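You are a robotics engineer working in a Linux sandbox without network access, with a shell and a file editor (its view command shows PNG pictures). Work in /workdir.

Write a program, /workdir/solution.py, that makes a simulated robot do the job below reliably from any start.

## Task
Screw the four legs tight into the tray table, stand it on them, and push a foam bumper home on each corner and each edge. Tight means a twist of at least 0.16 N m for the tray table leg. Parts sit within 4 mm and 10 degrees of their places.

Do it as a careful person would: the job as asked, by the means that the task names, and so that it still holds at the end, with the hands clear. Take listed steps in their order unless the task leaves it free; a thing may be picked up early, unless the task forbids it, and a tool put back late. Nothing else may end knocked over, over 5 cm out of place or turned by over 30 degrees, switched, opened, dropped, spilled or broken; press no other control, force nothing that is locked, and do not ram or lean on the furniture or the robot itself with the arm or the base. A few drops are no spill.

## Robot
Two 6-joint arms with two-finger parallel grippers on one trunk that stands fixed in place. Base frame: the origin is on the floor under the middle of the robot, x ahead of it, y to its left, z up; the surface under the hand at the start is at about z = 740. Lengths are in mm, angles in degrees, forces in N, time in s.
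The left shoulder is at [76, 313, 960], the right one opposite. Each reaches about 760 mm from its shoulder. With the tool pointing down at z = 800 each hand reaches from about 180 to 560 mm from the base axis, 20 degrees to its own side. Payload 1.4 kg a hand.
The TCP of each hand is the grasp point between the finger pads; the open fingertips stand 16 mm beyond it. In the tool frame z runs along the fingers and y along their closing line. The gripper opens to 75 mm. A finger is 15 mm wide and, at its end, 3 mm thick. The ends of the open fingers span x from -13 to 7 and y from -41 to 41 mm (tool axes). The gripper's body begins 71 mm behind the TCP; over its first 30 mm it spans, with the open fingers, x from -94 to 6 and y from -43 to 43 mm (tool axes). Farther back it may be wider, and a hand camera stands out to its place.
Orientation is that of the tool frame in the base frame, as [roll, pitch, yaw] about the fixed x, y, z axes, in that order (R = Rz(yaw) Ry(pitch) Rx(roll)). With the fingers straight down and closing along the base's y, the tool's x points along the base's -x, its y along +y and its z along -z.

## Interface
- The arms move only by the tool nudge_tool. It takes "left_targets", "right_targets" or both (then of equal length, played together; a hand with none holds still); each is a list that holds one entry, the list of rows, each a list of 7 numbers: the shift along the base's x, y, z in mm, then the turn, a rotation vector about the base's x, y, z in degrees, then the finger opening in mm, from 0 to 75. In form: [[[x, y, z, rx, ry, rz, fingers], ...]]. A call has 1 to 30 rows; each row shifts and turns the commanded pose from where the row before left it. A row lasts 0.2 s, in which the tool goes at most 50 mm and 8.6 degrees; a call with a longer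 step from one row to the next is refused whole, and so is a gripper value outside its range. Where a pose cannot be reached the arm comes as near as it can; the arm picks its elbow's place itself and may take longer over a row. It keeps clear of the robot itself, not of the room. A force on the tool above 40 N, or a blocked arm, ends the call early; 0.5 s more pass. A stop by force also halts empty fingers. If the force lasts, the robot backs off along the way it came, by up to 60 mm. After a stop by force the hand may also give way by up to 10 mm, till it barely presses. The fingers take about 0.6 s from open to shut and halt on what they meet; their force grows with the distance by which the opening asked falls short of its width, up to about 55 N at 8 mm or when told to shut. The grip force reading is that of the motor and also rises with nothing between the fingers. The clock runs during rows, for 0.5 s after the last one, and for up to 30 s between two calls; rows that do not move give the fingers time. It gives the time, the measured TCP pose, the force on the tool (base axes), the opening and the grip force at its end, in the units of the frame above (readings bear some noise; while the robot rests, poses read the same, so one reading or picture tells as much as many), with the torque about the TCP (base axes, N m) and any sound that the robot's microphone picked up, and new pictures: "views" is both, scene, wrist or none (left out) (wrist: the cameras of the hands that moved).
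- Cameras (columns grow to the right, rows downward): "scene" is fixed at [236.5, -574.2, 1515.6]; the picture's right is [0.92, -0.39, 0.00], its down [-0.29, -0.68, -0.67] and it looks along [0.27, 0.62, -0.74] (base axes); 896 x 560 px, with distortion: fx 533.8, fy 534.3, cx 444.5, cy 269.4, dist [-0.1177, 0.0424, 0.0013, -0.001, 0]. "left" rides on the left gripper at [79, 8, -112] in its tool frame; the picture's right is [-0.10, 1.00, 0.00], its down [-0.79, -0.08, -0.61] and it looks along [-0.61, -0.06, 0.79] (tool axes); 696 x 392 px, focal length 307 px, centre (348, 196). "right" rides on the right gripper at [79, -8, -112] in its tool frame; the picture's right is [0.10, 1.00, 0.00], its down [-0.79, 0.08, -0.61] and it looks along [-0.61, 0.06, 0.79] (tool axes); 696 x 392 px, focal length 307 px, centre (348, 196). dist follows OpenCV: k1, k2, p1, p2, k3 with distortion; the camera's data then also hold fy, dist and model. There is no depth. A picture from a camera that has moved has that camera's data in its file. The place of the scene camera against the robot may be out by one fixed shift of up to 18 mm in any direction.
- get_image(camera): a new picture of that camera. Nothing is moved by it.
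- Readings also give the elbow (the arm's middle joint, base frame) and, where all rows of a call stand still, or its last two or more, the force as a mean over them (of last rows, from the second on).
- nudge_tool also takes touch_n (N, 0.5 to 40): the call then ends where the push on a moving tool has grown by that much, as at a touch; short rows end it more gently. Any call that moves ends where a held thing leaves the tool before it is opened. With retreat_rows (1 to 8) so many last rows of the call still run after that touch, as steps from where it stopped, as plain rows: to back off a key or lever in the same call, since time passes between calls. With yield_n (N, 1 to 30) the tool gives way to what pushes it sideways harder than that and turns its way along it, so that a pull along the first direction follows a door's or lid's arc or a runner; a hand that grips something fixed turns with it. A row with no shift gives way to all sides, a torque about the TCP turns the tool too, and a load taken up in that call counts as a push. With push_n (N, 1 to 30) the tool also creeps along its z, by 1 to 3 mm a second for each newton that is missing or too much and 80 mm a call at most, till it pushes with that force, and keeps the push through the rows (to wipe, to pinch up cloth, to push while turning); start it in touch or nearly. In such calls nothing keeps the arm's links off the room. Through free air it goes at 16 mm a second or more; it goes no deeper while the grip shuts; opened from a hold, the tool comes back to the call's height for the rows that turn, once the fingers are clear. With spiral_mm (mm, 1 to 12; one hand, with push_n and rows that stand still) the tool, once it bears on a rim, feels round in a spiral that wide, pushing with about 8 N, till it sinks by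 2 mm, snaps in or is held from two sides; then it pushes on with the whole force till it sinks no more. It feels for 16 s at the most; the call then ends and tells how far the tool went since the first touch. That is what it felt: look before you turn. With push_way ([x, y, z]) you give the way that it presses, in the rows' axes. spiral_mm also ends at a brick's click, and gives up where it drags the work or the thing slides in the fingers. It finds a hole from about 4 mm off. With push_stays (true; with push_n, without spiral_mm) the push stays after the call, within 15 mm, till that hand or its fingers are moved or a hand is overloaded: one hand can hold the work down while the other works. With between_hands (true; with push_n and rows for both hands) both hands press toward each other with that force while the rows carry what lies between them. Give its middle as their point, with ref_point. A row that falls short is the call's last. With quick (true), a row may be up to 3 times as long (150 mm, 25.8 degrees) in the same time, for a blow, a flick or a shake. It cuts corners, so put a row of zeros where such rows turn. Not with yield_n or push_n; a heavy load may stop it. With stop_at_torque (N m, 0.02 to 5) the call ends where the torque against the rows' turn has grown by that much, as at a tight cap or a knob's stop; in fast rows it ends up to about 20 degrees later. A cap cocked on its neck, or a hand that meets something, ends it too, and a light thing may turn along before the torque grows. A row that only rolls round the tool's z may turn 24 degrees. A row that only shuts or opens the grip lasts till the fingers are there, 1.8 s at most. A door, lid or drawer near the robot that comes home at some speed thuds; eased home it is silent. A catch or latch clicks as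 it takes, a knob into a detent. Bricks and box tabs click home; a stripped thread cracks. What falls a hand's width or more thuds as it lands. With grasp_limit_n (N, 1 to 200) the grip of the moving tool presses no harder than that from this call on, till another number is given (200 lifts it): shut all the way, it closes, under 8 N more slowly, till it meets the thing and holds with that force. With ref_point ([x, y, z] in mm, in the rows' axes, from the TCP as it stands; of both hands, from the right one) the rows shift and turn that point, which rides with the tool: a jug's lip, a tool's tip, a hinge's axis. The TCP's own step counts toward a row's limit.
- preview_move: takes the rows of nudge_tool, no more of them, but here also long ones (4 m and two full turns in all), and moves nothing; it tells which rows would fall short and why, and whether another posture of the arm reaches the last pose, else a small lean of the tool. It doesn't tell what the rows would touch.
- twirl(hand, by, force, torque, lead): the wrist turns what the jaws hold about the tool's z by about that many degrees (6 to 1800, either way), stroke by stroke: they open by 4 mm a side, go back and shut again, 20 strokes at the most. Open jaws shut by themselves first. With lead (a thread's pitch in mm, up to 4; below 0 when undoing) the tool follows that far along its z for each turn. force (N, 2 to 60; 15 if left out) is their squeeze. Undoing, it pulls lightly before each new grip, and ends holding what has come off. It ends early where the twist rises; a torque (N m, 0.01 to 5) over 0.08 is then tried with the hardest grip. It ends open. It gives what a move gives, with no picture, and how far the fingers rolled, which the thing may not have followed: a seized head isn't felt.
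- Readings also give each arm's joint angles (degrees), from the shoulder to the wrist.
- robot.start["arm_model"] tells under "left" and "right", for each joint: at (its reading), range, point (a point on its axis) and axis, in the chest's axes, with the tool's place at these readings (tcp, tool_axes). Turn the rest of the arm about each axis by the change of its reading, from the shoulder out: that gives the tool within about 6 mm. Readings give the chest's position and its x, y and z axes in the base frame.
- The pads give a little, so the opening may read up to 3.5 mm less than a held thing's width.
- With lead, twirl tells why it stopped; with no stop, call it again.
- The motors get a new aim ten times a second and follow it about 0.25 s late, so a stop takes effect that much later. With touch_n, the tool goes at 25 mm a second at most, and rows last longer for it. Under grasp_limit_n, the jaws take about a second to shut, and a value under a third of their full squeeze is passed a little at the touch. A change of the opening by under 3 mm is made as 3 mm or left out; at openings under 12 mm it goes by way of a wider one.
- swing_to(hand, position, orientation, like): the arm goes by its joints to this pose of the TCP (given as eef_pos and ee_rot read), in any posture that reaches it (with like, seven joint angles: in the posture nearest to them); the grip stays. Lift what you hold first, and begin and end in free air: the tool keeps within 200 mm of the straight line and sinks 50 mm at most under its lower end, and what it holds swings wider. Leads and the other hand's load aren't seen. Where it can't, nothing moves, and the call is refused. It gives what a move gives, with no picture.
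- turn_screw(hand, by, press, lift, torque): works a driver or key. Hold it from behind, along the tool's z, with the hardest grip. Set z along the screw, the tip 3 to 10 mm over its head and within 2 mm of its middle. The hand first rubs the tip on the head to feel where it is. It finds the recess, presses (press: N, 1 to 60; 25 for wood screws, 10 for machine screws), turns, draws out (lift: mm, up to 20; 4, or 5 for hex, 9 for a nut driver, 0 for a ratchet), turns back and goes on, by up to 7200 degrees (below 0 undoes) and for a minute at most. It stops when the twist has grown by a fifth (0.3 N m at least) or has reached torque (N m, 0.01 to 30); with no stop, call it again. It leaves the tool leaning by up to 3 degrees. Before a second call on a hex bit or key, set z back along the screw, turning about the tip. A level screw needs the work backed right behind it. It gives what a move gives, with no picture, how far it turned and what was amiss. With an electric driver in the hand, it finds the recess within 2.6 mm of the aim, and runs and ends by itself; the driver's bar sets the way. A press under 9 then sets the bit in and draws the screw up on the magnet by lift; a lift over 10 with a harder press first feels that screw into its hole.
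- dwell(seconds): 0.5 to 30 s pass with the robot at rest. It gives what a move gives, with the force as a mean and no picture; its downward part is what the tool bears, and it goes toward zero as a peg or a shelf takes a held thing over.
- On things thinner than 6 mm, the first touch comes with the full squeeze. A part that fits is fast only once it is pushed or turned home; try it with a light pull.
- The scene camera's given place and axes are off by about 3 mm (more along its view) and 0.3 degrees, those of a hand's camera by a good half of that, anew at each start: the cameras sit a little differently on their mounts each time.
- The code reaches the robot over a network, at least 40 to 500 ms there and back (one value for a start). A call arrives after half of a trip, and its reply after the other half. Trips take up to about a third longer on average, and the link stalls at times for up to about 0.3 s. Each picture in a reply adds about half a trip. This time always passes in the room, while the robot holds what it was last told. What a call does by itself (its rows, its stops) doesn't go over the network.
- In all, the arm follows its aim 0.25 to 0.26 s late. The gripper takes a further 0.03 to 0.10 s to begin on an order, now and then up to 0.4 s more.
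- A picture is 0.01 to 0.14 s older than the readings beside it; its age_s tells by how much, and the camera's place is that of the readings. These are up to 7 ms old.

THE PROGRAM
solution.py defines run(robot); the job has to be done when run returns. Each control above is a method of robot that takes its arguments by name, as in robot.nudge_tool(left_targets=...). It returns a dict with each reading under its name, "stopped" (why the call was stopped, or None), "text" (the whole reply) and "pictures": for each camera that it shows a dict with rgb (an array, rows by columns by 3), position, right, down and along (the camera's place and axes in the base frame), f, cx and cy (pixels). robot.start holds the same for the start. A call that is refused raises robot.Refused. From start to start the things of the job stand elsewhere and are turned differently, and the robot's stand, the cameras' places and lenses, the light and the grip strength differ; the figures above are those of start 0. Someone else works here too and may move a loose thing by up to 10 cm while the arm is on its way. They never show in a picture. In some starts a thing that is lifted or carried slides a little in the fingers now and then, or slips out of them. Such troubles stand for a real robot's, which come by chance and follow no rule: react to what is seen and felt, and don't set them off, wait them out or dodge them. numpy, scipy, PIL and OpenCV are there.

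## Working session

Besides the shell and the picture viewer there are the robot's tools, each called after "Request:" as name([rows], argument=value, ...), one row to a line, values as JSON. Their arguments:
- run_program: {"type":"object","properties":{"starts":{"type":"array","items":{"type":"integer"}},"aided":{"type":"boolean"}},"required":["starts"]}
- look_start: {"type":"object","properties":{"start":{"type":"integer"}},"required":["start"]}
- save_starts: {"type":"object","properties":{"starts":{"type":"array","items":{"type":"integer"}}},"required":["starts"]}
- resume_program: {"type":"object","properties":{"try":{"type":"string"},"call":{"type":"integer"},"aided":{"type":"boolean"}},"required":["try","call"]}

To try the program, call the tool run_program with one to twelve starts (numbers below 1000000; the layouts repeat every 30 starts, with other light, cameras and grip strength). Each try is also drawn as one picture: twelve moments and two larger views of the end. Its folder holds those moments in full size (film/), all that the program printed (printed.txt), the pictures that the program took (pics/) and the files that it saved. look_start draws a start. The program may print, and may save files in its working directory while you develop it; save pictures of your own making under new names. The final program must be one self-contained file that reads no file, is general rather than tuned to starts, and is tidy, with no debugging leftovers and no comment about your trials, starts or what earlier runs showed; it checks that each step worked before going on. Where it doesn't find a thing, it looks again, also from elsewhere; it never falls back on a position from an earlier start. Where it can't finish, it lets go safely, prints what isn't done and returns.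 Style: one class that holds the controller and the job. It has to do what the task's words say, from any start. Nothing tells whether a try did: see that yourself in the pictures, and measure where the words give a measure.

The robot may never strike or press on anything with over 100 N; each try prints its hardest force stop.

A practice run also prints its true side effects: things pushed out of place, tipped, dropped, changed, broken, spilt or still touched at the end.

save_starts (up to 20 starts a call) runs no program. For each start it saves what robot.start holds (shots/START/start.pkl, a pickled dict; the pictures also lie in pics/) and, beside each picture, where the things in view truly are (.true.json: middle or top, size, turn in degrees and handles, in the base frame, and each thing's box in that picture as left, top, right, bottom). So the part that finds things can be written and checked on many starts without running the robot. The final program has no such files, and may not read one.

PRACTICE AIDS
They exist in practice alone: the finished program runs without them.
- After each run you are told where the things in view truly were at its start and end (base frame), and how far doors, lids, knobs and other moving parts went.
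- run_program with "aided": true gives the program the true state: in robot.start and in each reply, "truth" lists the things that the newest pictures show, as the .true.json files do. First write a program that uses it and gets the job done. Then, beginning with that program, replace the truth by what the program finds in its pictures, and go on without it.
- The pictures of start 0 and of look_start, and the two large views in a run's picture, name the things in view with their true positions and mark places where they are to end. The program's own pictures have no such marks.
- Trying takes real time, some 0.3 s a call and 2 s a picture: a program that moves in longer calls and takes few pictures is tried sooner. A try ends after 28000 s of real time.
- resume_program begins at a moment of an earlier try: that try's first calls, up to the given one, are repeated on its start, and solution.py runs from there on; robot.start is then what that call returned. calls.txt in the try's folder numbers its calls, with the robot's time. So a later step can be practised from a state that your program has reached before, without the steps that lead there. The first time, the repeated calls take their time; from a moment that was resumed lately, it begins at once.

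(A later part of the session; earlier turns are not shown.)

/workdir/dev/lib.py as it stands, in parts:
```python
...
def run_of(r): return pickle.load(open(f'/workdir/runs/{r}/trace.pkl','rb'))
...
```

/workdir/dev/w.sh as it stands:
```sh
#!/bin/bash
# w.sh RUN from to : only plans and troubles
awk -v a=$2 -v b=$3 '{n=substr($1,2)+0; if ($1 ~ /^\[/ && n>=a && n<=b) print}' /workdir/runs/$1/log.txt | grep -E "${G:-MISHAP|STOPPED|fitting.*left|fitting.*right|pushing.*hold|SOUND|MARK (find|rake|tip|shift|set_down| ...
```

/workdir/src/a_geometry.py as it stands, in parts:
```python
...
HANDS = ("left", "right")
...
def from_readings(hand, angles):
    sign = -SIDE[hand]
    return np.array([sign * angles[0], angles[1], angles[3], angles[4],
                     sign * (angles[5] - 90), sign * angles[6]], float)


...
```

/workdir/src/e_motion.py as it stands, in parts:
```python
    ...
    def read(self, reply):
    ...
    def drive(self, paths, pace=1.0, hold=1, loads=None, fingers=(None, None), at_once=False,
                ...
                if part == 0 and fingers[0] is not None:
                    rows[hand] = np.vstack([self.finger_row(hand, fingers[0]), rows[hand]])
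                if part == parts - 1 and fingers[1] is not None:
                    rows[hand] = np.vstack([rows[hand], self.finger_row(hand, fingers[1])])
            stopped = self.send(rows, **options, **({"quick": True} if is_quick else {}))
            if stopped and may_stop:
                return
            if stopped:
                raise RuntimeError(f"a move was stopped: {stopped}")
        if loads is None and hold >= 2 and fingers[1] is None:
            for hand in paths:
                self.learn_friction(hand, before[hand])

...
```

```bash
cd /workdir; sed -n 1,458p src/d_estimate.py
```

```text
class Assembler:
    """The estimate of the scene, the control of the arms, and the job."""

    def __init__(self, robot):
        self.robot = robot
        self.arms, self.things, self.views, self.done = {}, {}, [], set()
        self.pushes, self.firmness, self.snaps = dict.fromkeys(BUMPERS, 0), dict.fromkeys(BUMPERS, 0), 0
        self.searches, self.moves, self.least_left = dict.fromkeys(PARTS, 0), dict.fromkeys(LEGS, 0), np.inf
        self.random = np.random.default_rng(0)
        self.cov = np.diag(np.tile(ERROR_SPREAD, 2) ** 2)
        for i, hand in enumerate(HANDS):
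            start, picture = robot.start, robot.start["pictures"][hand]
            grip, camera = read_pose(start, hand), shift(*picture["position"])
            camera[:3, :3] = Rotation.from_matrix(np.transpose(
                [picture["right"], picture["down"], picture["along"]])).as_matrix()
            joints = from_readings(hand, start[hand + "_joint angles"])
            self.arms[hand] = SimpleNamespace(
                errors=ERROR_MEAN.copy(), block=slice(36 * i, 36 * i + 36),
                lens=inverse(grip) @ camera, reference=board_colour(picture["rgb"]),
                size=picture["rgb"].shape[:2], focal=picture["f"],
                centre=np.array([picture["cx"], picture["cy"]]) - 0.5, joints=joints, lag=np.zeros(6),
                command=joints, aim=joints, load=np.zeros(6), way=np.zeros(6), bias=np.zeros(6),
                friction=IDLE_FRICTION.copy(), lessons=0, rows=0, opening=75.0, width=start[hand + "_grip_width"],
                held=None, placed=None)

    # ------------------------------------------------------------------------------- the estimate

    def joint_error(self, hand, joints, lag):
        errors = self.arms[hand].errors
        return (errors[ZERO] + errors[DRIFT] + errors[SAG] * own_weight(chain(hand, joints))
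                + errors[PLAY] * np.clip(lag / (0.8 * FRICTION), -1, 1) - FLEX * lag)

    def footing(self, hand):
        return shift(*BASE[hand]) @ motion(self.arms[hand].errors[FOOT]) @ shift(*-BASE[hand])

    def frames(self, hand, joints, lag=0.0):
        """Where the links truly are at these readings."""
        return self.footing(hand) @ chain(hand, joints + self.joint_error(hand, joints, lag))

    def joints_for(self, hand, poses, lag=0.0):
        """The readings at which the tool truly has these poses."""
        true = solve(hand, inverse(self.footing(hand)) @ poses)
        return true - self.joint_error(hand, true - self.arms[hand].errors[ZERO], lag)

    def arm_now(self, hand):
        arm = self.arms[hand]
        if arm.placed is None:
            frames = self.frames(hand, arm.joints, arm.lag)
            axes = joint_axes(frames)
            screws = np.c_[np.cross(frames[:6, :3, 3], axes) * RAD, axes].T
            arm.placed = frames, np.hstack([
                screws, screws * own_weight(chain(hand, arm.joints)),
                screws * np.clip(arm.lag / (0.8 * FRICTION), -1, 1), screws,
                adjoint(shift(*BASE[hand])), np.zeros((6, 6))])
        return arm.placed

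    def place(self, name):
        """The pose of a hand or a thing in the base frame."""
        if name is None:
            return np.eye(4)
        if name in HANDS:
            return self.arm_now(name)[0][6]
        return self.place(self.things[name].parent) @ self.things[name].pose

    def drawn(self, name):
        """A thing's pose together with the squeeze that foam gets between the fingers."""
        thing = self.things[name]
        if name not in BUMPERS or thing.parent not in HANDS:
            return self.place(name)
        squeeze = np.clip((self.arms[thing.parent].width + 1) / FOAM_WIDTH, 0.3, 1)
        return self.place(thing.parent) @ np.diag([1, squeeze, 1, 1]) @ thing.pose

    def twist(self, name):
        """How a hand or a thing moves with each number of the filter's state."""
        if name in self.things:
            matrix = self.twist(self.things[name].parent)
            matrix[:, self.things[name].block] += adjoint(self.place(name))
            return matrix
        matrix = np.zeros((6, len(self.cov)))
        if name in HANDS:
            matrix[:, self.arms[name].block] = self.arm_now(name)[1]
        return matrix

    def camera(self, hand):
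        arm = self.arms[hand]
        return self.place(hand) @ arm.lens @ motion(arm.errors[MOUNT])

    def set_joints(self, hand, joints, lag):
        """Takes new readings; the further the arm has moved, the less of its drift is known."""
        arm = self.arms[hand]
        kept = np.exp(-np.abs(joints - arm.joints).max() / 30 - 0.02)
        index = np.arange(len(self.cov))[arm.block][DRIFT]
        self.cov[index] *= kept
        self.cov[:, index] *= kept
        self.cov[index, index] += (1 - kept ** 2) * ERROR_SPREAD[DRIFT] ** 2
        arm.errors[DRIFT] *= kept
        arm.joints, arm.lag, arm.placed = joints, lag, None

    def correct(self, step):
        for arm in self.arms.values():
            arm.errors, arm.placed = arm.errors + step[arm.block], None
        for thing in self.things.values():
            thing.pose = thing.pose @ motion(step[thing.block])

    def observe(self, rows, residuals, spread):
        """A measurement that is linear in the filter's state."""
        noise = np.diag(np.broadcast_to(spread, len(rows)) ** 2)
        gain = self.cov @ rows.T @ np.linalg.inv(rows @ self.cov @ rows.T + noise)
        self.cov = self.cov - gain @ rows @ self.cov
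        self.correct(gain @ residuals)

    def snapshot(self):
        return (self.cov.copy(), {hand: arm.errors.copy() for hand, arm in self.arms.items()},
                {name: SimpleNamespace(**vars(thing)) for name, thing in self.things.items()})

    def restore(self, snapshot):
        self.cov = snapshot[0].copy()
        for hand, arm in self.arms.items():
            arm.errors, arm.placed = snapshot[1][hand].copy(), None
        self.things = {name: SimpleNamespace(**vars(thing)) for name, thing in snapshot[2].items()}

    def put(self, name, pose, spread):
        """Takes a thing to be at this pose, whatever was believed before."""
        if name not in self.things:
            size = len(self.cov)
            self.cov = np.pad(self.cov, (0, 6))
            self.things[name] = SimpleNamespace(kind=name.rstrip(" 1234"), block=slice(size, size + 6), is_clear=True)
        thing = self.things[name]
        thing.pose, thing.parent, thing.seat, thing.lost = pose, None, None, False
        self.cov[thing.block] = self.cov[:, thing.block] = 0
        self.loosen(name, spread)

    def lose(self, name):
        """Gives up the place of a thing; under the desk, its stand-in is in nobody's way."""
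        spot = self.place(name)[:2, 3] if name in self.things else self.place("board")[:2, 3]
        self.put(name, shift(*spot, DESK - 150), np.ones(6))
        self.things[name].lost = True
        self.done.discard(name)

    def loosen(self, name, spread, frame=None):
        """Allows for a thing having moved: along and about the axes of a frame or of the base."""
        pose, index = self.place(name), self.things[name].block
        mixing = adjoint(inverse(pose) @ (shift(*pose[:3, 3]) if frame is None else frame)) * spread
        self.cov[index, index] += mixing @ mixing.T

    def attach(self, name, parent):
        """From now on the thing moves with this hand or thing, or stays where it is."""
        thing, pose = self.things[name], self.place(name)
        change = np.eye(len(self.cov))
        change[thing.block] += adjoint(inverse(pose)) @ (self.twist(thing.parent) - self.twist(parent))
        self.cov = change @ self.cov @ change.T
        thing.pose, thing.parent = inverse(self.place(parent)) @ pose, parent

    def constrain(self, name, parent, frame, twist, spread):
        """The thing lies by this twist, in the frame's axes, from where it is believed to be."""
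        known = np.isfinite(spread)
        rows = adjoint(inverse(frame)) @ (self.twist(name) - self.twist(parent))
        self.observe(rows[known], np.asarray(twist)[known], np.asarray(spread)[known])

    def ground(self, points, but=None):
        """The height of the desk, the board or the flat tray under each point."""
        local = carry(inverse(self.place("board")), points)
        level = np.where((np.abs(local[..., :2]) < BOARD_HALF).all(-1), BOARD_TOP, DESK)
        if "tray" in self.things and but != "tray" and abs(self.place("tray")[2, 2]) > 0.99:
            local, top = carry(inverse(self.place("tray")), points), self.place("tray")[2, 3] + TRAY_HALF[2]
            level = np.where((np.abs(local[..., :2]) < TRAY_HALF[:2] - 2).all(-1)
                             & (points[..., 2] > top - 8), top, level)
        return level

    def lowest(self, name):
        """The point of a thing, with what is fixed to it, that is nearest to the ground; its height."""
        points = np.concatenate([carry(self.place(part), SHAPES[self.things[part].kind].samples[:, 0])
                                 for part in [name] + self.riders(name)])
        heights = points[:, 2] - self.ground(points, name)
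        return points[np.argmin(heights)], heights.min()

    def touches_ground(self, name, spread=0.4):
        point, height = self.lowest(name)
        if abs(height) < 12:
            self.constrain(name, None, shift(*point), -height * np.r_[Z, 0, 0, 0],
                           [np.inf, np.inf, spread, np.inf, np.inf, np.inf])

    def stands_upright(self, name):
        """The thing rests on the ground with its z axis upward or downward."""
        pose = self.place(name)
        self.constrain(name, None, shift(*pose[:3, 3]),
                       np.r_[0, 0, 0, aligning(pose[:3, 2] * np.sign(pose[2, 2]), Z)],
                       [np.inf, np.inf, np.inf, 0.15, 0.15, np.inf])
        self.touches_ground(name, 0.25)

    # ------------------------------------------------------------------------------------ seeing

    def view_of(self, hand, picture):
        arm = self.arms[hand]
        rgb = picture["rgb"].astype(np.float32)
        colours = classify(rgb, arm.reference)
        colours[gripper_mask(hand, arm.width, colours.shape)] = HIDDEN
        shades = np.dstack([rgb[..., 0] - rgb[..., 1], rgb[..., 2] - rgb[..., 1], 0.35 * rgb[..., 1]])
        return SimpleNamespace(hand=hand, joints=arm.joints, lag=arm.lag, colours=colours,
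                               shades=shades, light=rgb[..., 1].copy(), focal=arm.focal, centre=arm.centre,
                               spheres=self.spheres_now(OTHER[hand]))

    def cast(self, view, pixels):
        """What each pixel should show: the thing's name, the colour and the depth."""
        camera = self.camera(view.hand)
        directions = rays(view, camera, pixels)
        depths = np.full(len(pixels), np.inf)
        names, colours = np.full(len(pixels), "", object), np.full(len(pixels), PLAIN)
        for name, thing in self.things.items():
            eye = inverse(self.drawn(name)) @ camera
            local = rays(view, eye, pixels)
            for piece in SHAPES[thing.kind].pieces:
                if piece.planes is not None and self.is_known(name):
                    depth = entry_depth(piece, eye[:3, 3], local)
                    nearer = depth < depths
                    depths[nearer], names[nearer], colours[nearer] = depth[nearer], name, piece.colour
        offsets = view.spheres[:, :3] - camera[:3, 3]
        along = unit(directions) @ offsets.T
        covered = ((length(offsets) ** 2 - along ** 2 < (view.spheres[:, 3] + 6) ** 2) & (along > 0)
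                   & (along < (depths * length(directions))[:, None])).any(1)
        names[covered], colours[covered] = "", HIDDEN
        return names, colours, depths

    def outlines(self, view, names):
        """The parts of the things' outlines that nothing hides and that stand out in colour."""
        camera = self.camera(view.hand)
        whole = {name: silhouette(view, camera, SHAPES[self.things[name].kind], self.drawn(name))
                 for name in names}
        probes = [project(view, camera, carry(self.drawn(name), points))[:, None]
                  + normals[:, None] * np.array([[-1.5], [1.5], [4.0]])
                  for name, (points, normals, _, _) in whole.items()]
        if not probes:
            return {}
        shown, colours, _ = (found.reshape(-1, 3) for found in
                             self.cast(view, np.concatenate(probes).reshape(-1, 2)))
        outlines, first = {}, 0
        for name, parts in whole.items():
            rows, colour = slice(first, first + len(parts[0])), parts[2]
            first = rows.stop
            keep = ((shown[rows, 0] == name) & (colours[rows, 0] == colour)
                    & BORDERS[colour[:, None], colours[rows, 1:]].all(1))
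            if keep.sum() > 2:
                outlines[name] = [part[keep] for part in (*parts, colours[rows, 1])]
        if "tray" in outlines:
            # A side of the slab that lies in shade doesn't look like wood, which then ends at the nearer edge.
            points, beyond, eye = outlines["tray"][0], outlines["tray"][4], inverse(self.place("tray")) @ camera
            shaded = (np.isin(colours_at(view, project(view, eye, points * [1, 1, 0])), (PLAIN, DARK))
                      & (points[:, 2] * eye[2, 3] < 0) & (beyond == BLUE))
            points[shaded, 2] = 4.5 * np.sign(eye[2, 3])
        return outlines

    def fit(self, view, names):
        """Updates the filter with these things' outlines; tells how well each was borne out."""
        arm, total, widest = self.arms[view.hand], np.zeros(len(self.cov)), np.inf
        for share in (1, 0.6, 0.35, 0.2, 0.1, 0, 0):
            if share and widest < 3.5:
                continue
            if widest > 5:
                outlines = self.outlines(view, names)
            camera, camera_twist = self.camera(view.hand), self.twist(view.hand)
            camera_twist[:, arm.block][:, MOUNT] = adjoint(camera)
            information, pull = np.zeros_like(self.cov), np.zeros_like(total)
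            support, widest = {}, 0
            for name, (points, normals, colours, spans, beyond) in outlines.items():
                world = carry(self.drawn(name), points)
                pixels, depth = project(view, camera, world), (world - camera[:3, 3]) @ camera[:3, 2]
                slope = np.c_[view.focal * normals, -((pixels - view.centre) * normals).sum(1)]
                slope = slope @ camera[:3, :3].T / np.maximum(depth, 10)[:, None]
                rows = np.c_[slope, np.cross(world, slope) * RAD]
                relative = self.twist(name) - camera_twist
                spread = np.sqrt(np.abs((rows @ (relative @ self.cov @ relative.T) * rows).sum(1)))
                reach = 2.6 + share * np.minimum(2.5 * spread, 36)
                distance, found = find_edges(view, pixels, normals, colours, beyond, reach)
                weights = (found * spans / (1 + spans.sum() / 400) / 12
                           / (0.12 + ((reach - 2.6) / 3) ** 2) / (1 + (3.5 * distance / reach) ** 2))
                weights *= 0.03 if name == "leaflet" and len(names) > 1 else 1
                information += relative.T @ (rows.T * weights @ rows) @ relative
                pull += relative.T @ (rows.T @ (weights * distance))
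                support[name] = agreement(normals, spans, found & (np.abs(distance) < 1.6))
                widest = max(widest, reach.max())
            system = np.eye(len(total)) + self.cov @ information
            step = np.linalg.solve(system, self.cov @ (pull + information @ total)) - total
            self.correct(step)
            total += step
        self.cov = np.linalg.solve(system, self.cov)
        self.cov = (self.cov + self.cov.T) / 2
        return support

    def revisit(self, views, names):
        """Fits things in earlier views."""
        now = {hand: (arm.joints, arm.lag) for hand, arm in self.arms.items()}
        supports = []
        for view in views:
            self.set_joints(view.hand, view.joints, view.lag)
            supports.append(self.fit(view, names))
        for hand in HANDS:
            self.set_joints(hand, *now[hand])
        return supports

    def unexplained(self, view):
        """The view with what known things account for blanked, its camera, and their depths."""
        arm, (rows, columns) = self.arms[view.hand], view.colours.shape
        now = arm.joints, arm.lag
        arm.joints, arm.lag, arm.placed = view.joints, view.lag, None
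        pixels = np.stack(grid(np.arange(1.5, rows, 4), np.arange(1.5, columns, 4))[::-1], -1)
        names, expected, depths = (found.reshape(-1, columns // 4) for found in self.cast(view, pixels))
        camera = self.camera(view.hand)
        (arm.joints, arm.lag), arm.placed = now, None

        def covering(mask):
            return ndimage.binary_dilation(mask).repeat(4, 0).repeat(4, 1)[:rows, :columns]

        colours = view.colours.copy()
        if self.is_known("tray") and self.is_known("leaflet"):
            colours[(colours == WOOD) & ~covering((names == "tray") | (names == "leaflet"))] = LEG_WOOD
        for colour in (FOAM, LEG_WOOD, DARK):
            colours[covering(expected == colour) & (colours == colour)] = HIDDEN
        if "leaflet" not in self.things:
            colours[covering(names == "tray")] = PLAIN
        colours[covering(expected == HIDDEN)] = HIDDEN
        colours[covering(names == "leaflet") & (colours == FOAM)] = PLAIN
        depths = np.where(names == "board", 9999, np.minimum(depths, 9999)).astype(np.float32)
        return SimpleNamespace(colours=colours, depths=depths, camera=camera, light=view.light,
                               focal=view.focal, centre=view.centre)

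    def is_known(self, name):
        thing = self.things.get(name)
        return bool(thing) and not thing.lost and (thing.parent != "tray" or self.is_known("tray"))

    def is_standing(self):
        return self.is_known("tray") and self.place("tray")[2, 2] < -0.98

    def levels(self):
        """The heights on which a loose thing may lie."""
        if self.is_known("tray"):
            return [BOARD_TOP, self.place("tray")[2, 3] + TRAY_HALF[2]]
        return [BOARD_TOP]

    def appearance(self, name):
        """A thing's kind, as it looks with the bumpers that are on it."""
        kind, fitted = SHAPES[name.rstrip(" 1234")], [part for part in self.riders(name) if part in BUMPERS]
        if not fitted:
            return kind
        spheres = self.spheres_of(fitted, name)
        bare = kind.probes[(length(kind.probes[:, None] - spheres[:, :3]) - spheres[:, 3]).min(1) > 3]
        foam = [carry(self.things[part].pose, SHAPES[self.things[part].kind].probes[:8]) for part in fitted]
        probes = np.concatenate([bare, *foam])
        order = self.random.permutation(len(probes))
        return SimpleNamespace(**{**vars(kind), "probes": probes[order],
                                  "probe_colours": np.where(order < len(bare), WOOD, FOAM)})

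    def first_guesses(self, name, kind, views):
        """Groups of poses from which the search for a thing sets out."""
        yaws = {"board": [0], "leaflet": [-30, -15, 0, 15, 30]}.get(name, np.arange(0, 360, 15))
        rests, groups = kind.rests, []
        if name == "tray":
            rests = rests if self.done.issuperset(LEGS) else rests[:1]
        if self.riders(name):
            yaws = heading(self.place(name)[:3, 0]) + np.arange(-60, 61, 12)
        for level in self.levels():
            for rest in rests:
                spots = seeds(views, kind, level + rest[2, 3])
                if level > BOARD_TOP:
                    local = carry(inverse(self.place("tray")), spots)
                    spots = spots[(np.abs(local[:, :2]) < TRAY_HALF[:2]).all(1)]
                turns = spin(2, [0] if name in LEGS and abs(rest[2, 2]) > 0.9 else yaws)
                groups.append((shift(*spots.T)[:, None] @ turns @ shift(0, 0, -rest[2, 3]) @ rest).reshape(-1, 4, 4))
        groups = groups if name == "tray" else [np.concatenate(groups)]
        if name in BUMPERS and self.is_standing():
            kind = self.things[name].kind
            groups += [self.seat_frame(kind, index) @ bumper_stops(kind) for index in self.free_seats(kind)]
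        return [group for group in groups if len(group)]

    def suppose(self, name, pose, spread, views):
        """Takes a thing to be at a pose where the views suggest it, lying as such things can."""
        self.put(name, pose, spread + [1, 1, 0.4, 0.15, 0.15, 0] if name != "board" else (15, 20, 0, 0, 0, 2))
        thing = self.things[name]
        for index in self.free_seats(thing.kind) if name in BUMPERS and self.is_standing() else ():
            lying = self.lying(name, index)
            if abs(lying[2, 3]) < 9 and length(lying[:2, 3]) < 48 and lying[1, 1] > 0.9:
                self.lay_on_rim(name, index, lying)
                return
        if name in EDGES:
            thing.pose, thing.is_clear = slot_turned_right(views, pose, SHAPES[thing.kind].solids[0].half[0]), False
        elif name in LEGS and abs(pose[2, 2]) > 0.9:
            self.stands_upright(name)
        elif name in LEGS:
            self.loosen(name, (0, 0, 8, 0, 0, 0), pose)

    def search(self, name, views):
        """Looks for a thing among what the views show and no known thing accounts for."""
        kind, parts = self.appearance(name), [name] + self.riders(name)
        if name in self.things:
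            self.things[name].lost = True
        blanked = [self.unexplained(view) for view in views]
        spread = np.array([min(kind.spacing / 2, 10)] * 2 + [0, 0, 0, 2 if name == "board" else 6])
        if kind.spacing < 20:
            spread[2:5] = (2.5, 4, 4) if name in LEGS else (1, 1, 1)
        candidates = [candidate for group in self.first_guesses(name, kind, blanked)
                      for candidate in zip(*best_matches(blanked, kind, group, spread, self.random))
                      if candidate[1] > {"board": 0.1, "tray": 0.2}.get(name, 0.4)]
        before, best, most = self.snapshot(), None, 40
        for pose, score in sorted(candidates, key=lambda candidate: -candidate[1])[:7]:
            self.suppose(name, pose, spread, blanked)
            nearest = [views[i] for i in np.argsort([-match([view], kind, pose)[0] for view in blanked])]
            self.revisit(nearest[:3], parts)
            if name in PARTS and self.things[name].parent is None:
                self.touches_ground(name)
            supports = [found for support in self.revisit(nearest, parts) for found in support.values()]
            evidence = sum(found.pixels * (found.share + found.worst - 0.8) for found in supports)
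            self.note(name, score, evidence, supports)
            if evidence > most:
                best, most = self.snapshot(), evidence
            self.restore(before)
        if best:
            self.restore(best)
        return bool(best)

    def note(self, *a):
        pass

    def absorb(self, view):
        """Brings the estimate up to date with a new view, allowing for things that have moved."""
        self.views = [earlier for earlier in self.views[-9:] if earlier is not view] + [view]
        names = [name for name in ["board"] + PARTS if self.is_known(name)]
        before = self.snapshot()
        support = self.fit(view, names)
        doubtful = [name for name, found in support.items()
                    if name != "board" and name not in self.done and found.pixels > 40 and found.worst < 0.45]
        doubtful += ["tray"] * self.is_refuted("tray", support)
        failed = []
        for _ in range(2 if doubtful else 0):
            self.restore(before)
            for name in set(doubtful) - set(failed):
                free = self.things[name].seat is None
                self.loosen(name, (7, 7, 2, 2, 2, 5) if free else (2, 2, 2, 1, 1, 1))
            second = self.fit(view, [name for name in names if name not in failed])
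            support.update(second)
            if failed:
                break
            failed = [name for name in doubtful if name not in second or second[name].worst < 0.55]
            if not failed:
                break
        for name in set(doubtful) - set(failed):
            if self.things[name].parent is None:
                self.touches_ground(name)
        for name in failed:
            is_free = self.things[name].parent is None and all(arm.held != name for arm in self.arms.values())
            self.things[name].lost = is_free and self.is_refuted(name, support)
        return support

    def is_refuted(self, name, support):
        """Whether a view speaks against a thing, with the bumpers on it, being where it is believed."""
        found = [support[part] for part in [name] + self.riders(name)
                 if part in support and (part == name or part in BUMPERS)]
        pixels = sum(part.pixels for part in found)
        least, share = (250, 0.4) if name == "tray" else (80, 0.5)
        return bool(pixels > least and sum(part.pixels * part.share for part in found) < share * pixels)
```

```bash
cd /workdir; cat dev/v.sh; awk '{n=substr($1,2)+0; if ($1 ~ /^\[/ && n>=176 && n<=208) print}' runs/056_start7/log.txt | cut -c1-200 | sed 's/  */ /g'
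```

```text
#!/bin/bash
# v.sh RUN from to
awk -v a=$2 -v b=$3 '{n=substr($1,2)+0; if ($1 ~ /^\[/ && n>=a && n<=b) print}' /workdir/runs/$1/log.txt | grep -v -E "${X:- look |cand|MARK pick_up|FAILED|  grip }" | sed -e 's/; the commanded pose is now the measured one//; s/ (hand on something outside)//; s/array//; s/  */ /g' | cut -c1-${W:-190}
[177 549] twist -0.04 lag [-0. -1.6 0.8 -0.1 1. -0.1] ([411.0, 71.0, 826.0], -149.0, 0)
[179 560] twist 0.02 lag [-0.1 -1.9 1.2 -0.2 1.4 0. ] ([412.0, 72.0, 826.0], -10.0, 0)
[181 570] twist 0.02 lag [-1. -1.6 0.9 -1.7 0.1 -0.3] ([410.0, 73.0, 825.0], -135.0, 0)
[182 572] twist 0.16 lag [-1.2 -1.4 0.5 -1.2 0.3 0.8] ([410.0, 73.0, 825.0], -145.0, 0)
[183 573] twist 0.21 lag [-1.3 -1.7 1. -1.6 1.5 1.3] ([410.0, 73.0, 825.0], -149.0, 0)
[184 574] twist 0.25 lag [-1.3 -1.5 0.7 -1.2 1.6 1.6] ([410.0, 73.0, 825.0], -153.0, 0)
[185 576] twist 0.27 lag [-1.3 -1.6 0.9 -1.1 1.6 1.7] ([410.0, 73.0, 825.0], -154.0, 0)
[186 578] twist 0.27 lag [-1.3 -1.4 0.7 -0.8 1.4 1.8] ([410.0, 73.0, 825.0], -157.0, 0)
[187 579] twist 0.32 lag [-1.3 -1.5 0.8 -0.8 1.5 1.7] ([410.0, 73.0, 825.0], -161.0, 0)
[188 581] twist 0.39 lag [-1.3 -1.3 0.5 -0.4 1.5 2.2] ([410.0, 73.0, 825.0], -164.0, 0)
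[192 588] look left innov 2.3 0.25 
[192 588] MARK stand_up leg 1 left
[192 588] plan leg 1 None
[192 588] plan leg 1 left 6.9 slant 111 at [ 0. 5.5 19.7] to [331.8 -22.7 773.5] [-0.9 -0.5 -0. ]
[192 588] MARK pick_up left leg 1 30
[194 593] look left innov 1.5 0.22 
[196 596] grip left 0 -> 28.2 53.7
[197 598] MARK set_down left
[200 610] look left innov 0.4 0.2 le1:313/0.88/0.80 le1(array([1.4, 0.5, 1.7]), -67.0, 91)
[204 619] look left innov 1.0 0.14 
[204 619] MARK stand_up leg 1 left
[204 619] plan leg 1 left 6.2 slant 61 at [ 1.9 9. -3.3] to [483.9 347.6 811. ] [0. 0. 1.]
[204 619] MARK pick_up left leg 1 30
[206 628] look left innov 0.9 0.27 co2:246/0.72/0.58 le1:522/0.44/0.40!
[206 628] FAILED pick_up the leg 1 or the tray is not where it was
[206 628] FAILED stand_up the leg 1 or the tray is not where it was
[206 628] MISHAP the leg 1 or the tray is not where it was ['next_step', 'next_leg_step', 'stand_up', 'pick_up', 'reach']
[206 628] MARK let_go 
```

```bash
cd /workdir; cat dev/ov.py | head -30; python3 dev/ov.py 056_start7 206 218; grep -n "def find_edges" -A42 src/b_pictures.py; grep -n "^BORDERS" -B1 -A8 src/*.py
```

```text
"""ov.py RUN n1 n2 ... [s=scale] [c=x0,y0,x1,y1] [k=columns]"""
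exec(open('/workdir/dev/lib.py').read())
r=sys.argv[1];d=with_pics(r,run_of(r));opt=dict(x.split('=') for x in sys.argv[2:] if '=' in x);ims=[];sc=int(opt.get('s',1))
for n in [int(x) for x in sys.argv[2:] if '=' not in x]:
    for m,h,st in {(m,h):(m,h,st) for m,h,st in d["trace"]}.values():
        if m!=n: continue
        st=pickle.loads(st);st['cov']=None;a=Dev.__new__(Dev);_load(a,st);p=[c for c in d['calls'] if c['n']==n][0]['pictures'][h];p['rgb']=rgb_of(p)
        im=overlay(a,a.view_of(h,p),p['rgb'],sc) if 'raw' not in opt else cv2.resize(p['rgb'][...,::-1],None,fx=sc,fy=sc,interpolation=cv2.INTER_CUBIC)
        if 'c' in opt: x0,y0,x1,y1=[int(v)*sc for v in opt['c'].split(',')];im=im[y0:y1,x0:x1].copy()
        cv2.putText(im,f'{n}{h[0]}',(5,20),0,.7,(255,255,255),2);ims.append(im)
k=int(opt.get('k',2));ims+=[0*ims[0]]*(-len(ims)%k)
cv2.imwrite('pics/o.png',np.vstack([np.hstack(ims[i:i+k]) for i in range(0,len(ims),k)]))
92:def find_edges(view, pixels, normals, colours, beyond, reach):
93-    """How far along each normal its colour really ends, and whether such an end was found."""
94-    span = int(reach.max()) + 4
95-    steps = np.arange(-span, span + 1.0)
96-    seen = colours_at(view, pixels[:, None] + normals[:, None] * steps[:, None])
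97-    any_wood = np.isin(colours, (WOOD, LEG_WOOD)) & ~np.isin(beyond, (WOOD, LEG_WOOD))
98-    seen = np.where(any_wood[:, None] & np.isin(seen, (WOOD, LEG_WOOD)), colours[:, None], seen)
99-    inside = (seen == colours[:, None]).astype(float)
100-    outside = BORDERS[colours[:, None], seen]
101-    end = len(steps) - 4
102-    score = sum(inside[:, 4 - k:end - k] + outside[:, 4 + k:end + k] for k in (1, 2, 3)) / 6
103-    away = np.abs(steps[4:-4]) / reach[:, None]
104-    score[away > 1] = 0
105-    best = np.argmax(score - 0.15 * away, 1)
106-    found = score[np.arange(len(best)), best] > 0.8
107-    distance = steps[4:-4][best]
108-    for _ in range(2):
109-        across = distance[:, None] + np.arange(-3, 3.1, 0.5)
110-        shades = sample(view.shades, pixels[:, None] + normals[:, None] * across[..., None])
111-        beyond = shades[:, -2:].mean(1, keepdims=True)
112-        contrast = shades[:, :2].mean(1, keepdims=True) - beyond
113-        share = ((shades - beyond) * contrast).sum(2) / ((contrast ** 2).sum(2) + 1e-6)
114-        distance = distance + np.clip(share, 0, 1)[:, 2:-2].sum(1) / 2 - 2.25
115-    return distance + EDGE_BIAS[colours], found
116-
117-
118-def entry_depth(piece, origin, directions):
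119-    """How far along each ray it enters a convex piece; infinite where it misses."""
120-    depth = np.full(len(directions), np.inf)
121-    near = length(np.cross(unit(directions), piece.middle - origin)) < piece.radius
122-    if near.any():
123-        slope = directions[near] @ piece.planes[:, :3].T + 1e-12
124-        meets = -(piece.planes[:, :3] @ origin + piece.planes[:, 3]) / slope
125-        enter = np.where(slope < 0, meets, 0).max(1)
126-        depth[near] = np.where(enter < np.where(slope > 0, meets, np.inf).min(1), enter, np.inf)
127-    return depth
128-
129-
130-def silhouette(view, camera, shape, pose):
131-    """The points of a thing's outline: local place, image normal, colour, length in pixels."""
132-    samples, eye = shape.samples, inverse(pose) @ camera
133-    sight = eye[:3, 3] - samples[:, 0]
134-    facing = np.einsum("nkj,nj->nk", samples[:, 2:4], sight) > 0
src/b_pictures.py-15-# can be told between them, and how much it speaks for a thing being there.
src/b_pictures.py:16:BORDERS = np.array([[0, 0, 0, 0, 0, 0, 0],
src/b_pictures.py-17-                    [1, 0, 0, 0, 0, 0, 0],
src/b_pictures.py-18-                    [1, 1, 0, 1, 1, 1, 0],
src/b_pictures.py-19-                    [1, 1, 1, 0, 1, 1, 0],
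src/b_pictures.py-20-                    [1, 1, 1, 1, 0, 1, 0],
src/b_pictures.py-21-                    [1, 1, 1, 1, 1, 0, 0]], bool)
src/b_pictures.py-22-WORTH = np.array([[0, 0, 0, 0, 0, 0, 0],
src/b_pictures.py-23-                  [-1.5, 1, 0.3, 0.3, 0.3, 0, 0],
src/b_pictures.py-24-                  [-1.5, -1.5, 1, -1.5, -0.3, -0.3, 0],
```

View /workdir/pics/o.png

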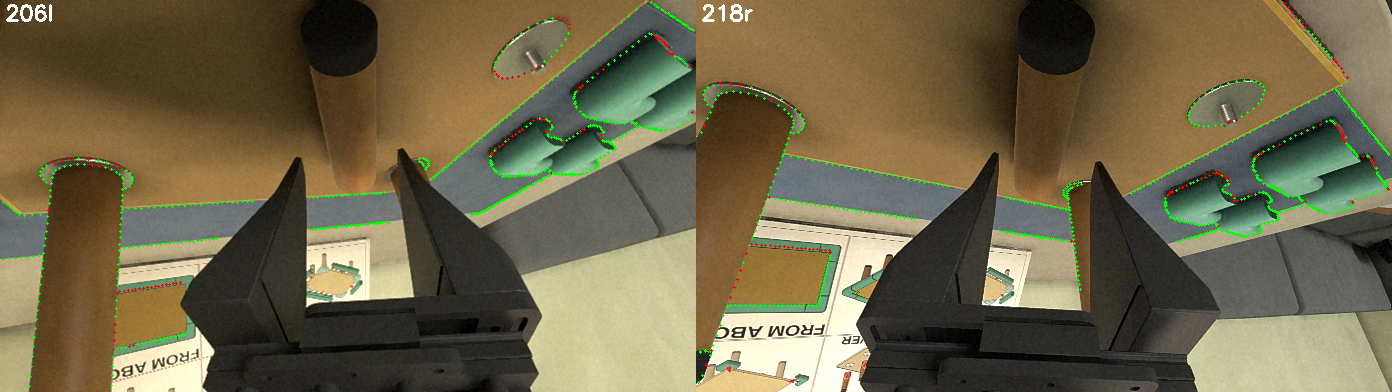

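```bash
cd /workdir; for r in 19 0 17; do echo "== $r"; grep -B3 "FAILED pick_up" runs/056_start$r/log.txt | grep -E "look|plan" | cut -c1-150 | sed 's/  */ /g' | head -8; done; grep -n "def agreement" -A10 src/b_pictures.py
```

```text
== 19
[176 506] plan leg 1 right 3.2 slant 37 at [-0.9 2.6 17.5] to [ 363.4 -115.5 823.9] [0. 0. 1.]
[179 518] look right innov 1.8 0.26 le1:310/0.44/0.34!
[194 552] plan leg 1 right 3.5 slant 42 at [ 0.1 3.9 25.6] to [ 356.5 -357.5 811. ] [0. 0. 1.]
[197 562] look right innov 1.0 0.19 co2:119/0.62/0.55 le1:327/0.46/0.35!
[214 601] plan leg 1 right 3.0 slant 36 at [0.2 2.2 9.2] to [ 357.2 -320.8 811. ] [0. 0. 1.]
[216 607] look right innov 0.5 0.15 le1:342/0.46/0.38!
[233 645] plan leg 1 right 3.3 slant 37 at [-0.2 2.6 25.7] to [364.6 -98.8 823.7] [0. 0. 1.]
[236 656] look right innov 0.4 0.17 le1:282/0.39/0.32!
== 0
[52 156] plan leg 4 right 3.4 slant 38 at [0.2 3.3 1.6] to [319. 2. 811.] [0. 0. 1.]
[55 167] look right innov 3.3 0.48 co1:245/0.59/0.55 le4:379/0.46/0.46!
[198 562] plan leg 1 left 4.4 slant 49 at [ 0.4 1.5 -7.5] to [357.5 -1.4 824. ] [0. 0. 1.]
[200 570] look left innov 0.7 0.13 co2:280/0.52/0.44 le1:445/0.67/0.60
[205 578] plan leg 1 left 4.1 slant 47 at [-0.7 2.4 -6.4] to [338. 20.7 824. ] [0. 0. 1.]
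[207 584] look left innov 0.7 0.16 co1:94/0.83/0.46 co2:345/0.68/0.49
== 17
[79 259] plan leg 4 left 3.4 slant 47 at [-0.1 2.6 6.1] to [324.5 222.8 811. ] [0. 0. 1.]
[81 264] look left innov 0.3 0.2 lo1:133/0.81/0.51 le3:365/0.56/0.48 le4:426/0.45/0.44!
147:def agreement(normals, spans, matched):
148-    """An outline's length in pixels, its matched share, and that share in the worst direction."""
149-    angle = np.arange(8) * np.pi / 8
150-    weights = spans[:, None] * (normals @ [np.cos(angle), np.sin(angle)]) ** 2
151-    return SimpleNamespace(pixels=spans.sum(), share=spans @ matched / spans.sum(),
152-                           worst=((matched @ weights + 6) / (weights.sum(0) + 6)).min())
153-
154-
155-def seeds(views, kind, height):
156-    """Spots over the desk where the views show a kind's main colour."""
157-    if kind.spacing > 24:
```

```bash
cd /workdir; python3 dev/ov.py 056_start0 55 200; cp pics/o.png pics/o1.png; python3 dev/ov.py 056_start17 81; cp pics/o.png pics/o2.png;  python3 dev/ov.py 056_start19 179; python3 -c "
import cv2,numpy as np
a,b,c=[cv2.imread('pics/'+n) for n in ('o1.png','o2.png','o.png')]
cv2.imwrite('pics/o.png',np.vstack([a,np.hstack([b[:,:696],c[:,:696]])]))"; awk '{n=substr($1,2)+0; if ($1 ~ /^\[/ && n>=196 && n<=208) print}' runs/056_start0/log.txt | grep -E "look|MISH|true" | cut -c1-200 | sed 's/  */ /g'
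```

```text
[198 562] look left innov 1.0 0.14 
[200 570] look left innov 0.7 0.13 co2:280/0.52/0.44 le1:445/0.67/0.60
[200 570] MISHAP the leg 1 has moved ['next_step', 'next_leg_step', 'stand_up', 'pick_up', 'reach']
[205 578] look left innov 0.7 0.17 
[207 584] look left innov 0.7 0.16 co1:94/0.83/0.46 co2:345/0.68/0.49
[207 584] MISHAP the leg 1 has moved ['next_step', 'next_leg_step', 'stand_up', 'pick_up', 'reach']
```

View /workdir/pics/o.png

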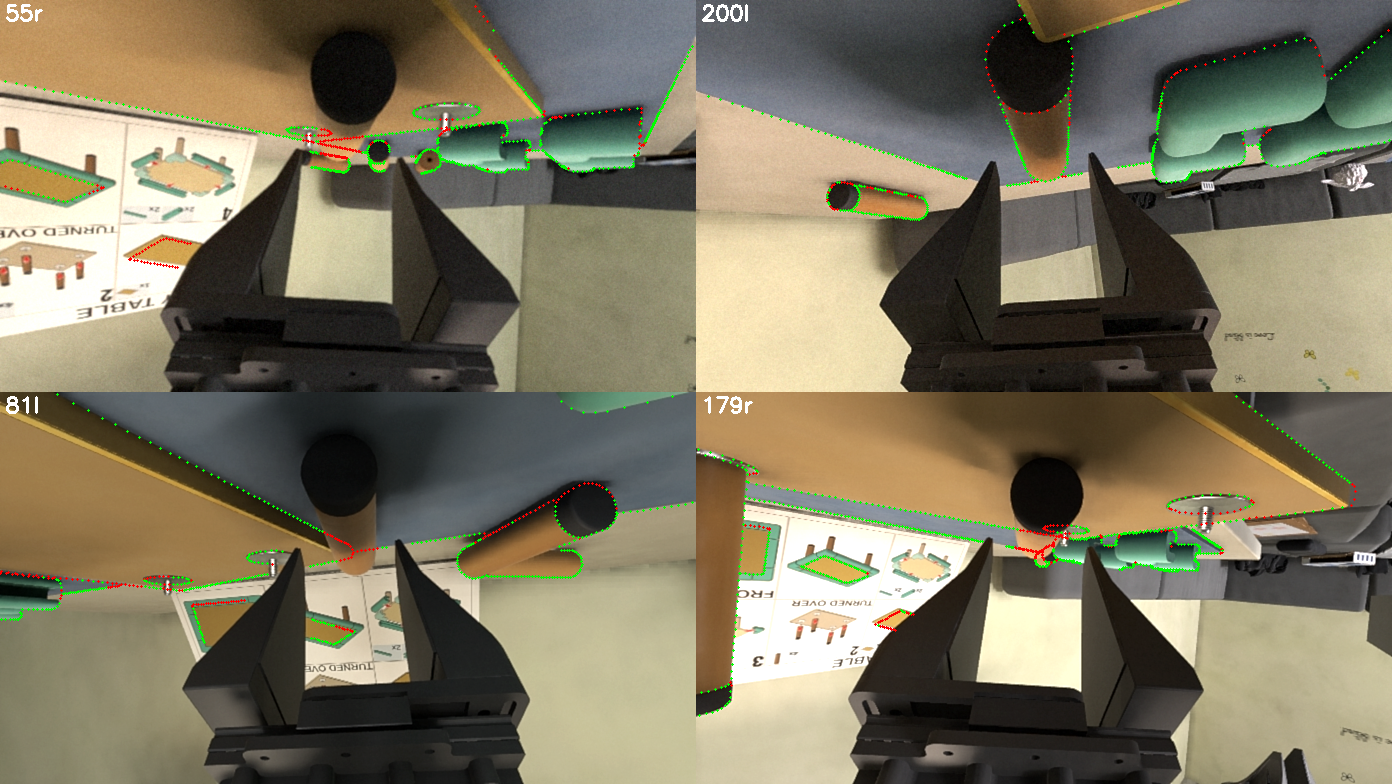

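```bash
cd /workdir; dev/w.sh 056_start17 330 450 | head -12; awk '{n=substr($1,2)+0; if ($1 ~ /^\[/ && n>=372 && n<=402) print}' runs/056_start17/log.txt | grep -v -E "cand|FAILED|carry|  miss" | cut -c1-210 | sed 's/  */ /g'
```

```text
[337 1015] MISHAP out of reach ['next_step', 'tip_onto_feet', 'exert', 'drive']
[341 1020] fitting 1 [526.8 235.8] corner 3 left 3.6 q [-5. 40. 72. 60. 1. -4.] hold [391. 46. 933.]
[349 1048] MISHAP the right hand didn't come down on the table ['next_step', 'next_bumper_step', 'fit_bumper', 'hold_table']
[353 1054] MARK set_down left
[357 1066] fitting 1 [526.8 236. ] corner 3 left 3.9 q [-5. 40. 72. 60. 1. -4.] hold [439. 86. 912.]
[366 1090] STOPPED stopped in row 13 (right hand): the arm was blocked (hand on something outside); the commanded pose is now the measured o
[368 1092] MISHAP the right hand didn't come down on the table ['next_step', 'next_bumper_step', 'fit_bumper', 'hold_table']
[372 1098] MARK set_down left
[376 1110] fitting 1 [528.8 235.6] corner 3 left 3.8 q [-5. 41. 71. 60. 1. -4.] hold [400. 47. 928.]
[385 1133] MISHAP the right hand didn't come down on the table ['next_step', 'next_bumper_step', 'fit_bumper', 'hold_table']
[389 1138] MARK set_down left
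[393 1151] fitting 1 [529.6 235.7] corner 3 left 3.8 q [-5. 41. 71. 60. 0. -4.] hold [392. 43. 931.]
[372 1098] MARK set_down left
[376 1110] fitting 1 [528.8 235.6] corner bumper 3 left 3.8 at [40.9 4. 6.7] [-0.5 0. -0.9] q [-5. 41. 71. 60. 1. -4.] hold [400. 47. 928.]
[376 1110] MARK fit_bumper 
[376 1110] MARK pick_up left corner bumper 3 12
[378 1112] look left innov 0.6 0.24 lo1:47/0.00/0.14 sh1:66/0.12/0.25 le2:144/0.07/0.10 le4:56/0.15/0.26
[380 1118] grip left 0 -> 26.9 9.9
[385 1133] MISHAP the right hand didn't come down on the table ['next_step', 'next_bumper_step', 'fit_bumper', 'hold_table']
[385 1133] MARK let_go 
[389 1138] MARK set_down left
[393 1151] fitting 1 [529.6 235.7] corner bumper 3 left 3.8 at [40.9 4. 6.7] [-0.5 0. -0.9] q [-5. 41. 71. 60. 0. -4.] hold [392. 43. 931.]
[393 1151] MARK fit_bumper 
[393 1151] MARK pick_up left corner bumper 3 12
[395 1154] look left innov 0.5 0.26 lo1:47/0.00/0.14 sh1:68/0.15/0.26 co3:403/0.71/0.54 le2:152/0.03/0.09 le4:58/0.12/0.22
[397 1159] grip left 0 -> 27.2 6.4
[401 1172] MISHAP the right hand didn't come down on the table ['next_step', 'next_bumper_step', 'fit_bumper', 'hold_table']
[401 1172] MARK let_go 
```

```bash
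cd /workdir; grep -H "MISHAP.*out of reach" runs/056_start*/log.txt | sed 's/runs.056_//; s/.log.txt//; s/a move was stopped: //' | cut -c1-170; cat > /tmp/oor.py <<'EOF'
exec(open('/workdir/dev/lib.py').read())
import glob,re
for r in sorted(glob.glob('/workdir/runs/056_start*')):
    r=os.path.basename(r); d=run_of(r)
    for c in d['calls']:
        if 'out of reach' in c.get('text',''):
            t=[l for l in c['text'].split('\n') if 'out of reach' in l][0]
            hs=[h for h in HANDS if h+'_targets' in c['call'][1]]
            print(r[4:],c['n'],len(c['call'][1][hs[0]+'_targets'][0]),t[:230],[(h[0],from_readings(h,c[h+'_joint angles']).round()) for h in hs])
EOF
python3 /tmp/oor.py
```

```text
start1:[205 696] MISHAP out of reach ['next_leg_step', 'screw_in', 'release', 'glide', 'drive']
start1:[287 951] MISHAP out of reach ['next_step', 'tip_onto_feet', 'exert', 'drive']
start12:[371 1078] MISHAP out of reach ['take_table', 'reach', 'travel', 'follow', 'drive']
start13:[672 1917] MISHAP out of reach ['find', 'look_at', 'travel', 'follow', 'drive']
start17:[337 1015] MISHAP out of reach ['next_step', 'tip_onto_feet', 'exert', 'drive']
start22:[509 1580] MISHAP out of reach ['find', 'look_at', 'travel', 'follow', 'drive']
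start1 204 5 left hand out of reach, approached as far as the arm can: row 1 (row 1: the arm can't take that pose from this posture; short by 0.0 mm and 4.0 degrees) [('l', array([-27.,  52.,  54.,  76.,  -3.,  42.]))]
start1 286 15 right hand out of reach, approached as far as the arm can: row 1 (row 1: the arm can't take that pose from this posture; short by 0.0 mm and 3.0 degrees) [('r', array([ 69.,  11., 143., -42.,  33., -66.]))]
start12 370 15 right hand out of reach, approached as far as the arm can: row 11 (row 11: the arm can't take that pose from this posture; short by 8.0 mm and 1.0 degrees) [('r', array([  5., -25.,  44.,  81.,  -2.,  44.]))]
start13 672 24 left hand out of reach, approached as far as the arm can: row 20 (row 20: the arm would meet the other arm; short by 8.0 mm and 1.0 degrees) [('l', array([-46.,  30.,  77.,  50.,  28., -97.]))]
start17 336 16 left hand out of reach, approached as far as the arm can: row 1 (row 1: the arm can't take that pose from this posture; short by 0.0 mm and 3.0 degrees) [('l', array([-68.,   7., 140., -12., -58.,  49.]))]
start22 508 24 left hand out of reach, approached as far as the arm can: row 12 (row 12: the arm would meet the other arm; short by 4.0 mm and 1.0 degrees) [('l', array([-65.,  14., 100.,  36.,   0., -14.]))]
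```

```bash
cd /workdir; cat > /tmp/oor.py <<'EOF'
exec(open('/workdir/dev/lib.py').read())
for r,n,h in (('1',204,'left'),('1',286,'right'),('17',336,'left'),('12',370,'right'),('13',672,'left'),('22',508,'left')):
    d=run_of('056_start'+r); c={c['n']:c for c in d['calls']}
    rows=np.array(c[n]['call'][1][h+'_targets'][0])
    print(r,n,'dt',round(c[n]['time']-c[n-1]['time'],1),'rows',len(rows),'sum',rows[:,:3].sum(0).round(),'moved',(np.array(c[n][h+'_eef_pos'])-c[n-1][h+'_eef_pos']).round(),'before',from_readings(h,c[n-1][h+'_joint angles']).round(), rows[0].round(1))
print(c[n]['text'][:600])
EOF
python3 /tmp/oor.py
```

```text
1 204 dt 1.7 rows 5 sum [ 3. 12. 56.] moved [ 0.  1. -0.] before [-27.  52.  54.  75.  -3.  42.] [ 0.  0.  0.  0.  0.  0. 54.]
1 286 dt 2.1 rows 15 sum [-69.  -3. -72.] moved [-1.  1. -2.] before [ 69.  11. 143. -42.  33. -66.] [ 0.  0.  0.  0.  0.  0. 38.]
17 336 dt 1.8 rows 16 sum [-67.   1. -64.] moved [-0. -1. -1.] before [-68.   7. 140. -12. -58.  49.] [ 0.  0.  0.  0.  0.  0. 38.]
12 370 dt 3.4 rows 15 sum [112. 207. 258.] moved [-14. 169. 326.] before [-35. -16. 100.  81.  -0.   0.] [ 3.9 -2.5 14.9 -0.2 -0.3  0.4 54. ]
13 672 dt 13.3 rows 24 sum [ 123. -156.   44.] moved [  78. -111.   22.] before [-47.  11. 101.  53.  20. -57.] [ 18.5 -27.4  15.   -3.8   1.7   7.5   0. ]
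22 508 dt 5.2 rows 24 sum [  44. -203.   -4.] moved [  29. -113.   -2.] before [-64.   2. 111.  51.   1.   8.] [  4.5 -17.2  -0.3  -2.3  -0.6   3.   36. ]
time: 1578.4
left_eef_pos: [222.5, -83.2, 940.0]
left_ee_rot: [-171.7, 28.8, 130.9]
left_ft_force: [-1.5, 4.1, 0.8]
left_ft_torque: [0.03, 0.02, -0.04]
left_grip_width: 36.0
left_finger_force: 0.2
left_joint angles: [65.4, 14.4, 0.0, 100.0, 35.8, 89.7, 14.3]
left_elbow: [96.1, 222.0, 1216.1]
left hand out of reach, approached as far as the arm can: row 12 (row 12: the arm would meet the other arm; short by 4.0 mm and 1.0 degrees)
right_eef_pos: [367.2, -68.9, 904.0]
right_ee_rot: [154.6, 11.2, -126.0]
right_ft_force: [0.5, 0.3, 16.2]
right_ft_torque: [-0.03, 0.08, -0.03]
right_grip_width: 0.0
```

```bash
cd /workdir; dev/w.sh 056_start1 330 800 | grep -v "no bumper" | cut -c1-125 | sed 's/\[.next_step.*//' ; grep "MARK" runs/056_start1/log.txt | tail -2
```

```text
[331 1068] MARK find tray
[336 1086] MARK shift_tray 
[353 1139] MARK tip_onto_edge 
[377 1205] MARK tip_onto_feet 
[391 1247] fitting 3 [472.5 203.4] corner 3 left 3.2 q [-11. 30. 87. 58. -4. -15.] hold [339. 16. 902.]
[407 1296] pushing corner 3 3 left 1.9 slant 0.0 q [-10. 39. 72. 67. -9. -59.] hold [341. 14. 905.]
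[411 1310] SOUND heard: snap
[414 1316] fitting 0 [241.5 196.3] corner 2 left 3.0 q [-49. -2. 127. 56. -3. 36.] hold [408. -9. 905.]
[434 1374] pushing corner 2 0 left 8.1 slant 0.43 q [-18. 11. 120. 69. 16. 23.] hold [409. -12. 906.]
[440 1392] pushing corner 2 0 left 5.0 slant 0.29 q [-26. -2. 128. 58. 5. 14.] hold [410. -13. 906.]
[445 1404] STOPPED stopped in row 17 (left hand): the arm was blocked (hand on something outside); the commanded pose is now 
[445 1404] SOUND heard: snap
[455 1424] MARK set_down left
[459 1440] fitting 2 [ 479.6 -126.2] corner 1 right 2.7 q [19. 37. 75. 62. 0. 18.] hold [341. 48. 904.]
[478 1493] pushing corner 1 2 right 2.0 slant 0.0 q [14. 43. 65. 65. -6. 58.] hold [342. 46. 904.]
[482 1508] SOUND heard: snap
[490 1528] MARK set_down left
[494 1539] fitting 1 [ 248.6 -132.4] corner 4 right 3.0 q [ 37. -13. 138. 30. 15. 32.] hold [386. 38. 904.]
[512 1590] pushing corner 4 1 right 3.6 slant 0.15 q [ 34. -0. 125. 50. -12. -12.] hold [386. 38. 904.]
[516 1603] STOPPED stopped in row 17 (right hand): the arm was blocked; the commanded pose is now the measured one
[516 1603] SOUND heard: snap
[518 1606] STOPPED stopped (right hand): the held thing left the tool; the commanded pose is now the measured one
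[521 1611] fitting 1 [473.4 36.2] long 2 right 5.3 q [ 31. 48. 60. 43. -28. -39.] hold [365. 40. 902.]
[540 1671] pushing long 2 1 right 4.0 slant 0.19 q [ 28. 45. 69. 36. -14. 25.] hold [365. 38. 903.]
[547 1692] pushing long 2 1 right 4.1 slant 0.19 q [ 32. 48. 64. 37. -12. 29.] hold [365. 66. 903.]
[556 1720] SOUND heard: snap
[559 1726] fitting 0 [238.5 20.8] long 1 right 3.3 q [ 64. 22. 97. 54. -4. -12.] hold [356. 130. 904.]
[592 1833] MISHAP the long 1 didn't go onto the rim 
[596 1840] MARK set_down right
[604 1868] fitting 0 [ 359.6 -131.7] short 2 right 2.4 q [ 25. 14. 108. 52. -2. 6.] hold [371. 88. 906.]
[622 1925] pushing short 2 0 right 1.7 slant 0.0 q [ 10. 17. 113. 49. -17. 100.] hold [370. 90. 906.]
[627 1942] SOUND heard: snap
[632 1954] MISHAP the short 1 has moved 
[640 1970] MARK set_down right
[644 1983] fitting 1 [357. 198.2] short 1 left 2.6 q [-16. 8. 116. 51. -2. -2.] hold [388. -12. 905.]
[675 2086] MISHAP the short 1 didn't go onto the rim 
[679 2092] MARK set_down left
[693 2131] MARK set_down right
[696 2142] fitting 1 [364.5 200.5] short 1 left 2.5 q [-16. 10. 114. 51. -2. 0.] hold [391. -12. 905.]
[714 2198] pushing short 1 1 left 1.7 slant 0.0 q [ 0. 19. 110. 53. 12. -91.] hold [394. -13. 907.]
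[721 2219] pushing short 1 1 left 1.7 slant 0.0 q [-16. -15. 144. 25. 11. 6.] hold [361. 144. 902.]
[732 2254] pushing short 1 1 left 1.7 slant 0.0 q [ 1. 14. 118. 51. 12. -91.] hold [345. -19. 905.]
[739 2278] STOPPED stopped in row 8 (right hand): the force on the tool passed its limit at 40 N; the commanded pose is now t
[743 2283] pushing short 1 1 left 1.7 slant 0.0 q [ 0. 17. 114. 52. 12. -91.] hold [345. -19. 907.]
[748 2300] SOUND heard: snap
[751 2306] MISHAP no can be brought to its place 
[754 2310] MISHAP no can be brought to its place 
[756 2313] MISHAP no can be brought to its place 
[758 2315] MISHAP no can be brought to its place 
[760 2318] MISHAP no can be brought to its place 
[762 2320] MISHAP no can be brought to its place 
[764 2322] MISHAP no can be brought to its place 
[766 2325] MISHAP no can be brought to its place 
[772 2336] MARK end
[768 2327] MARK let_go 
[772 2336] MARK end
```

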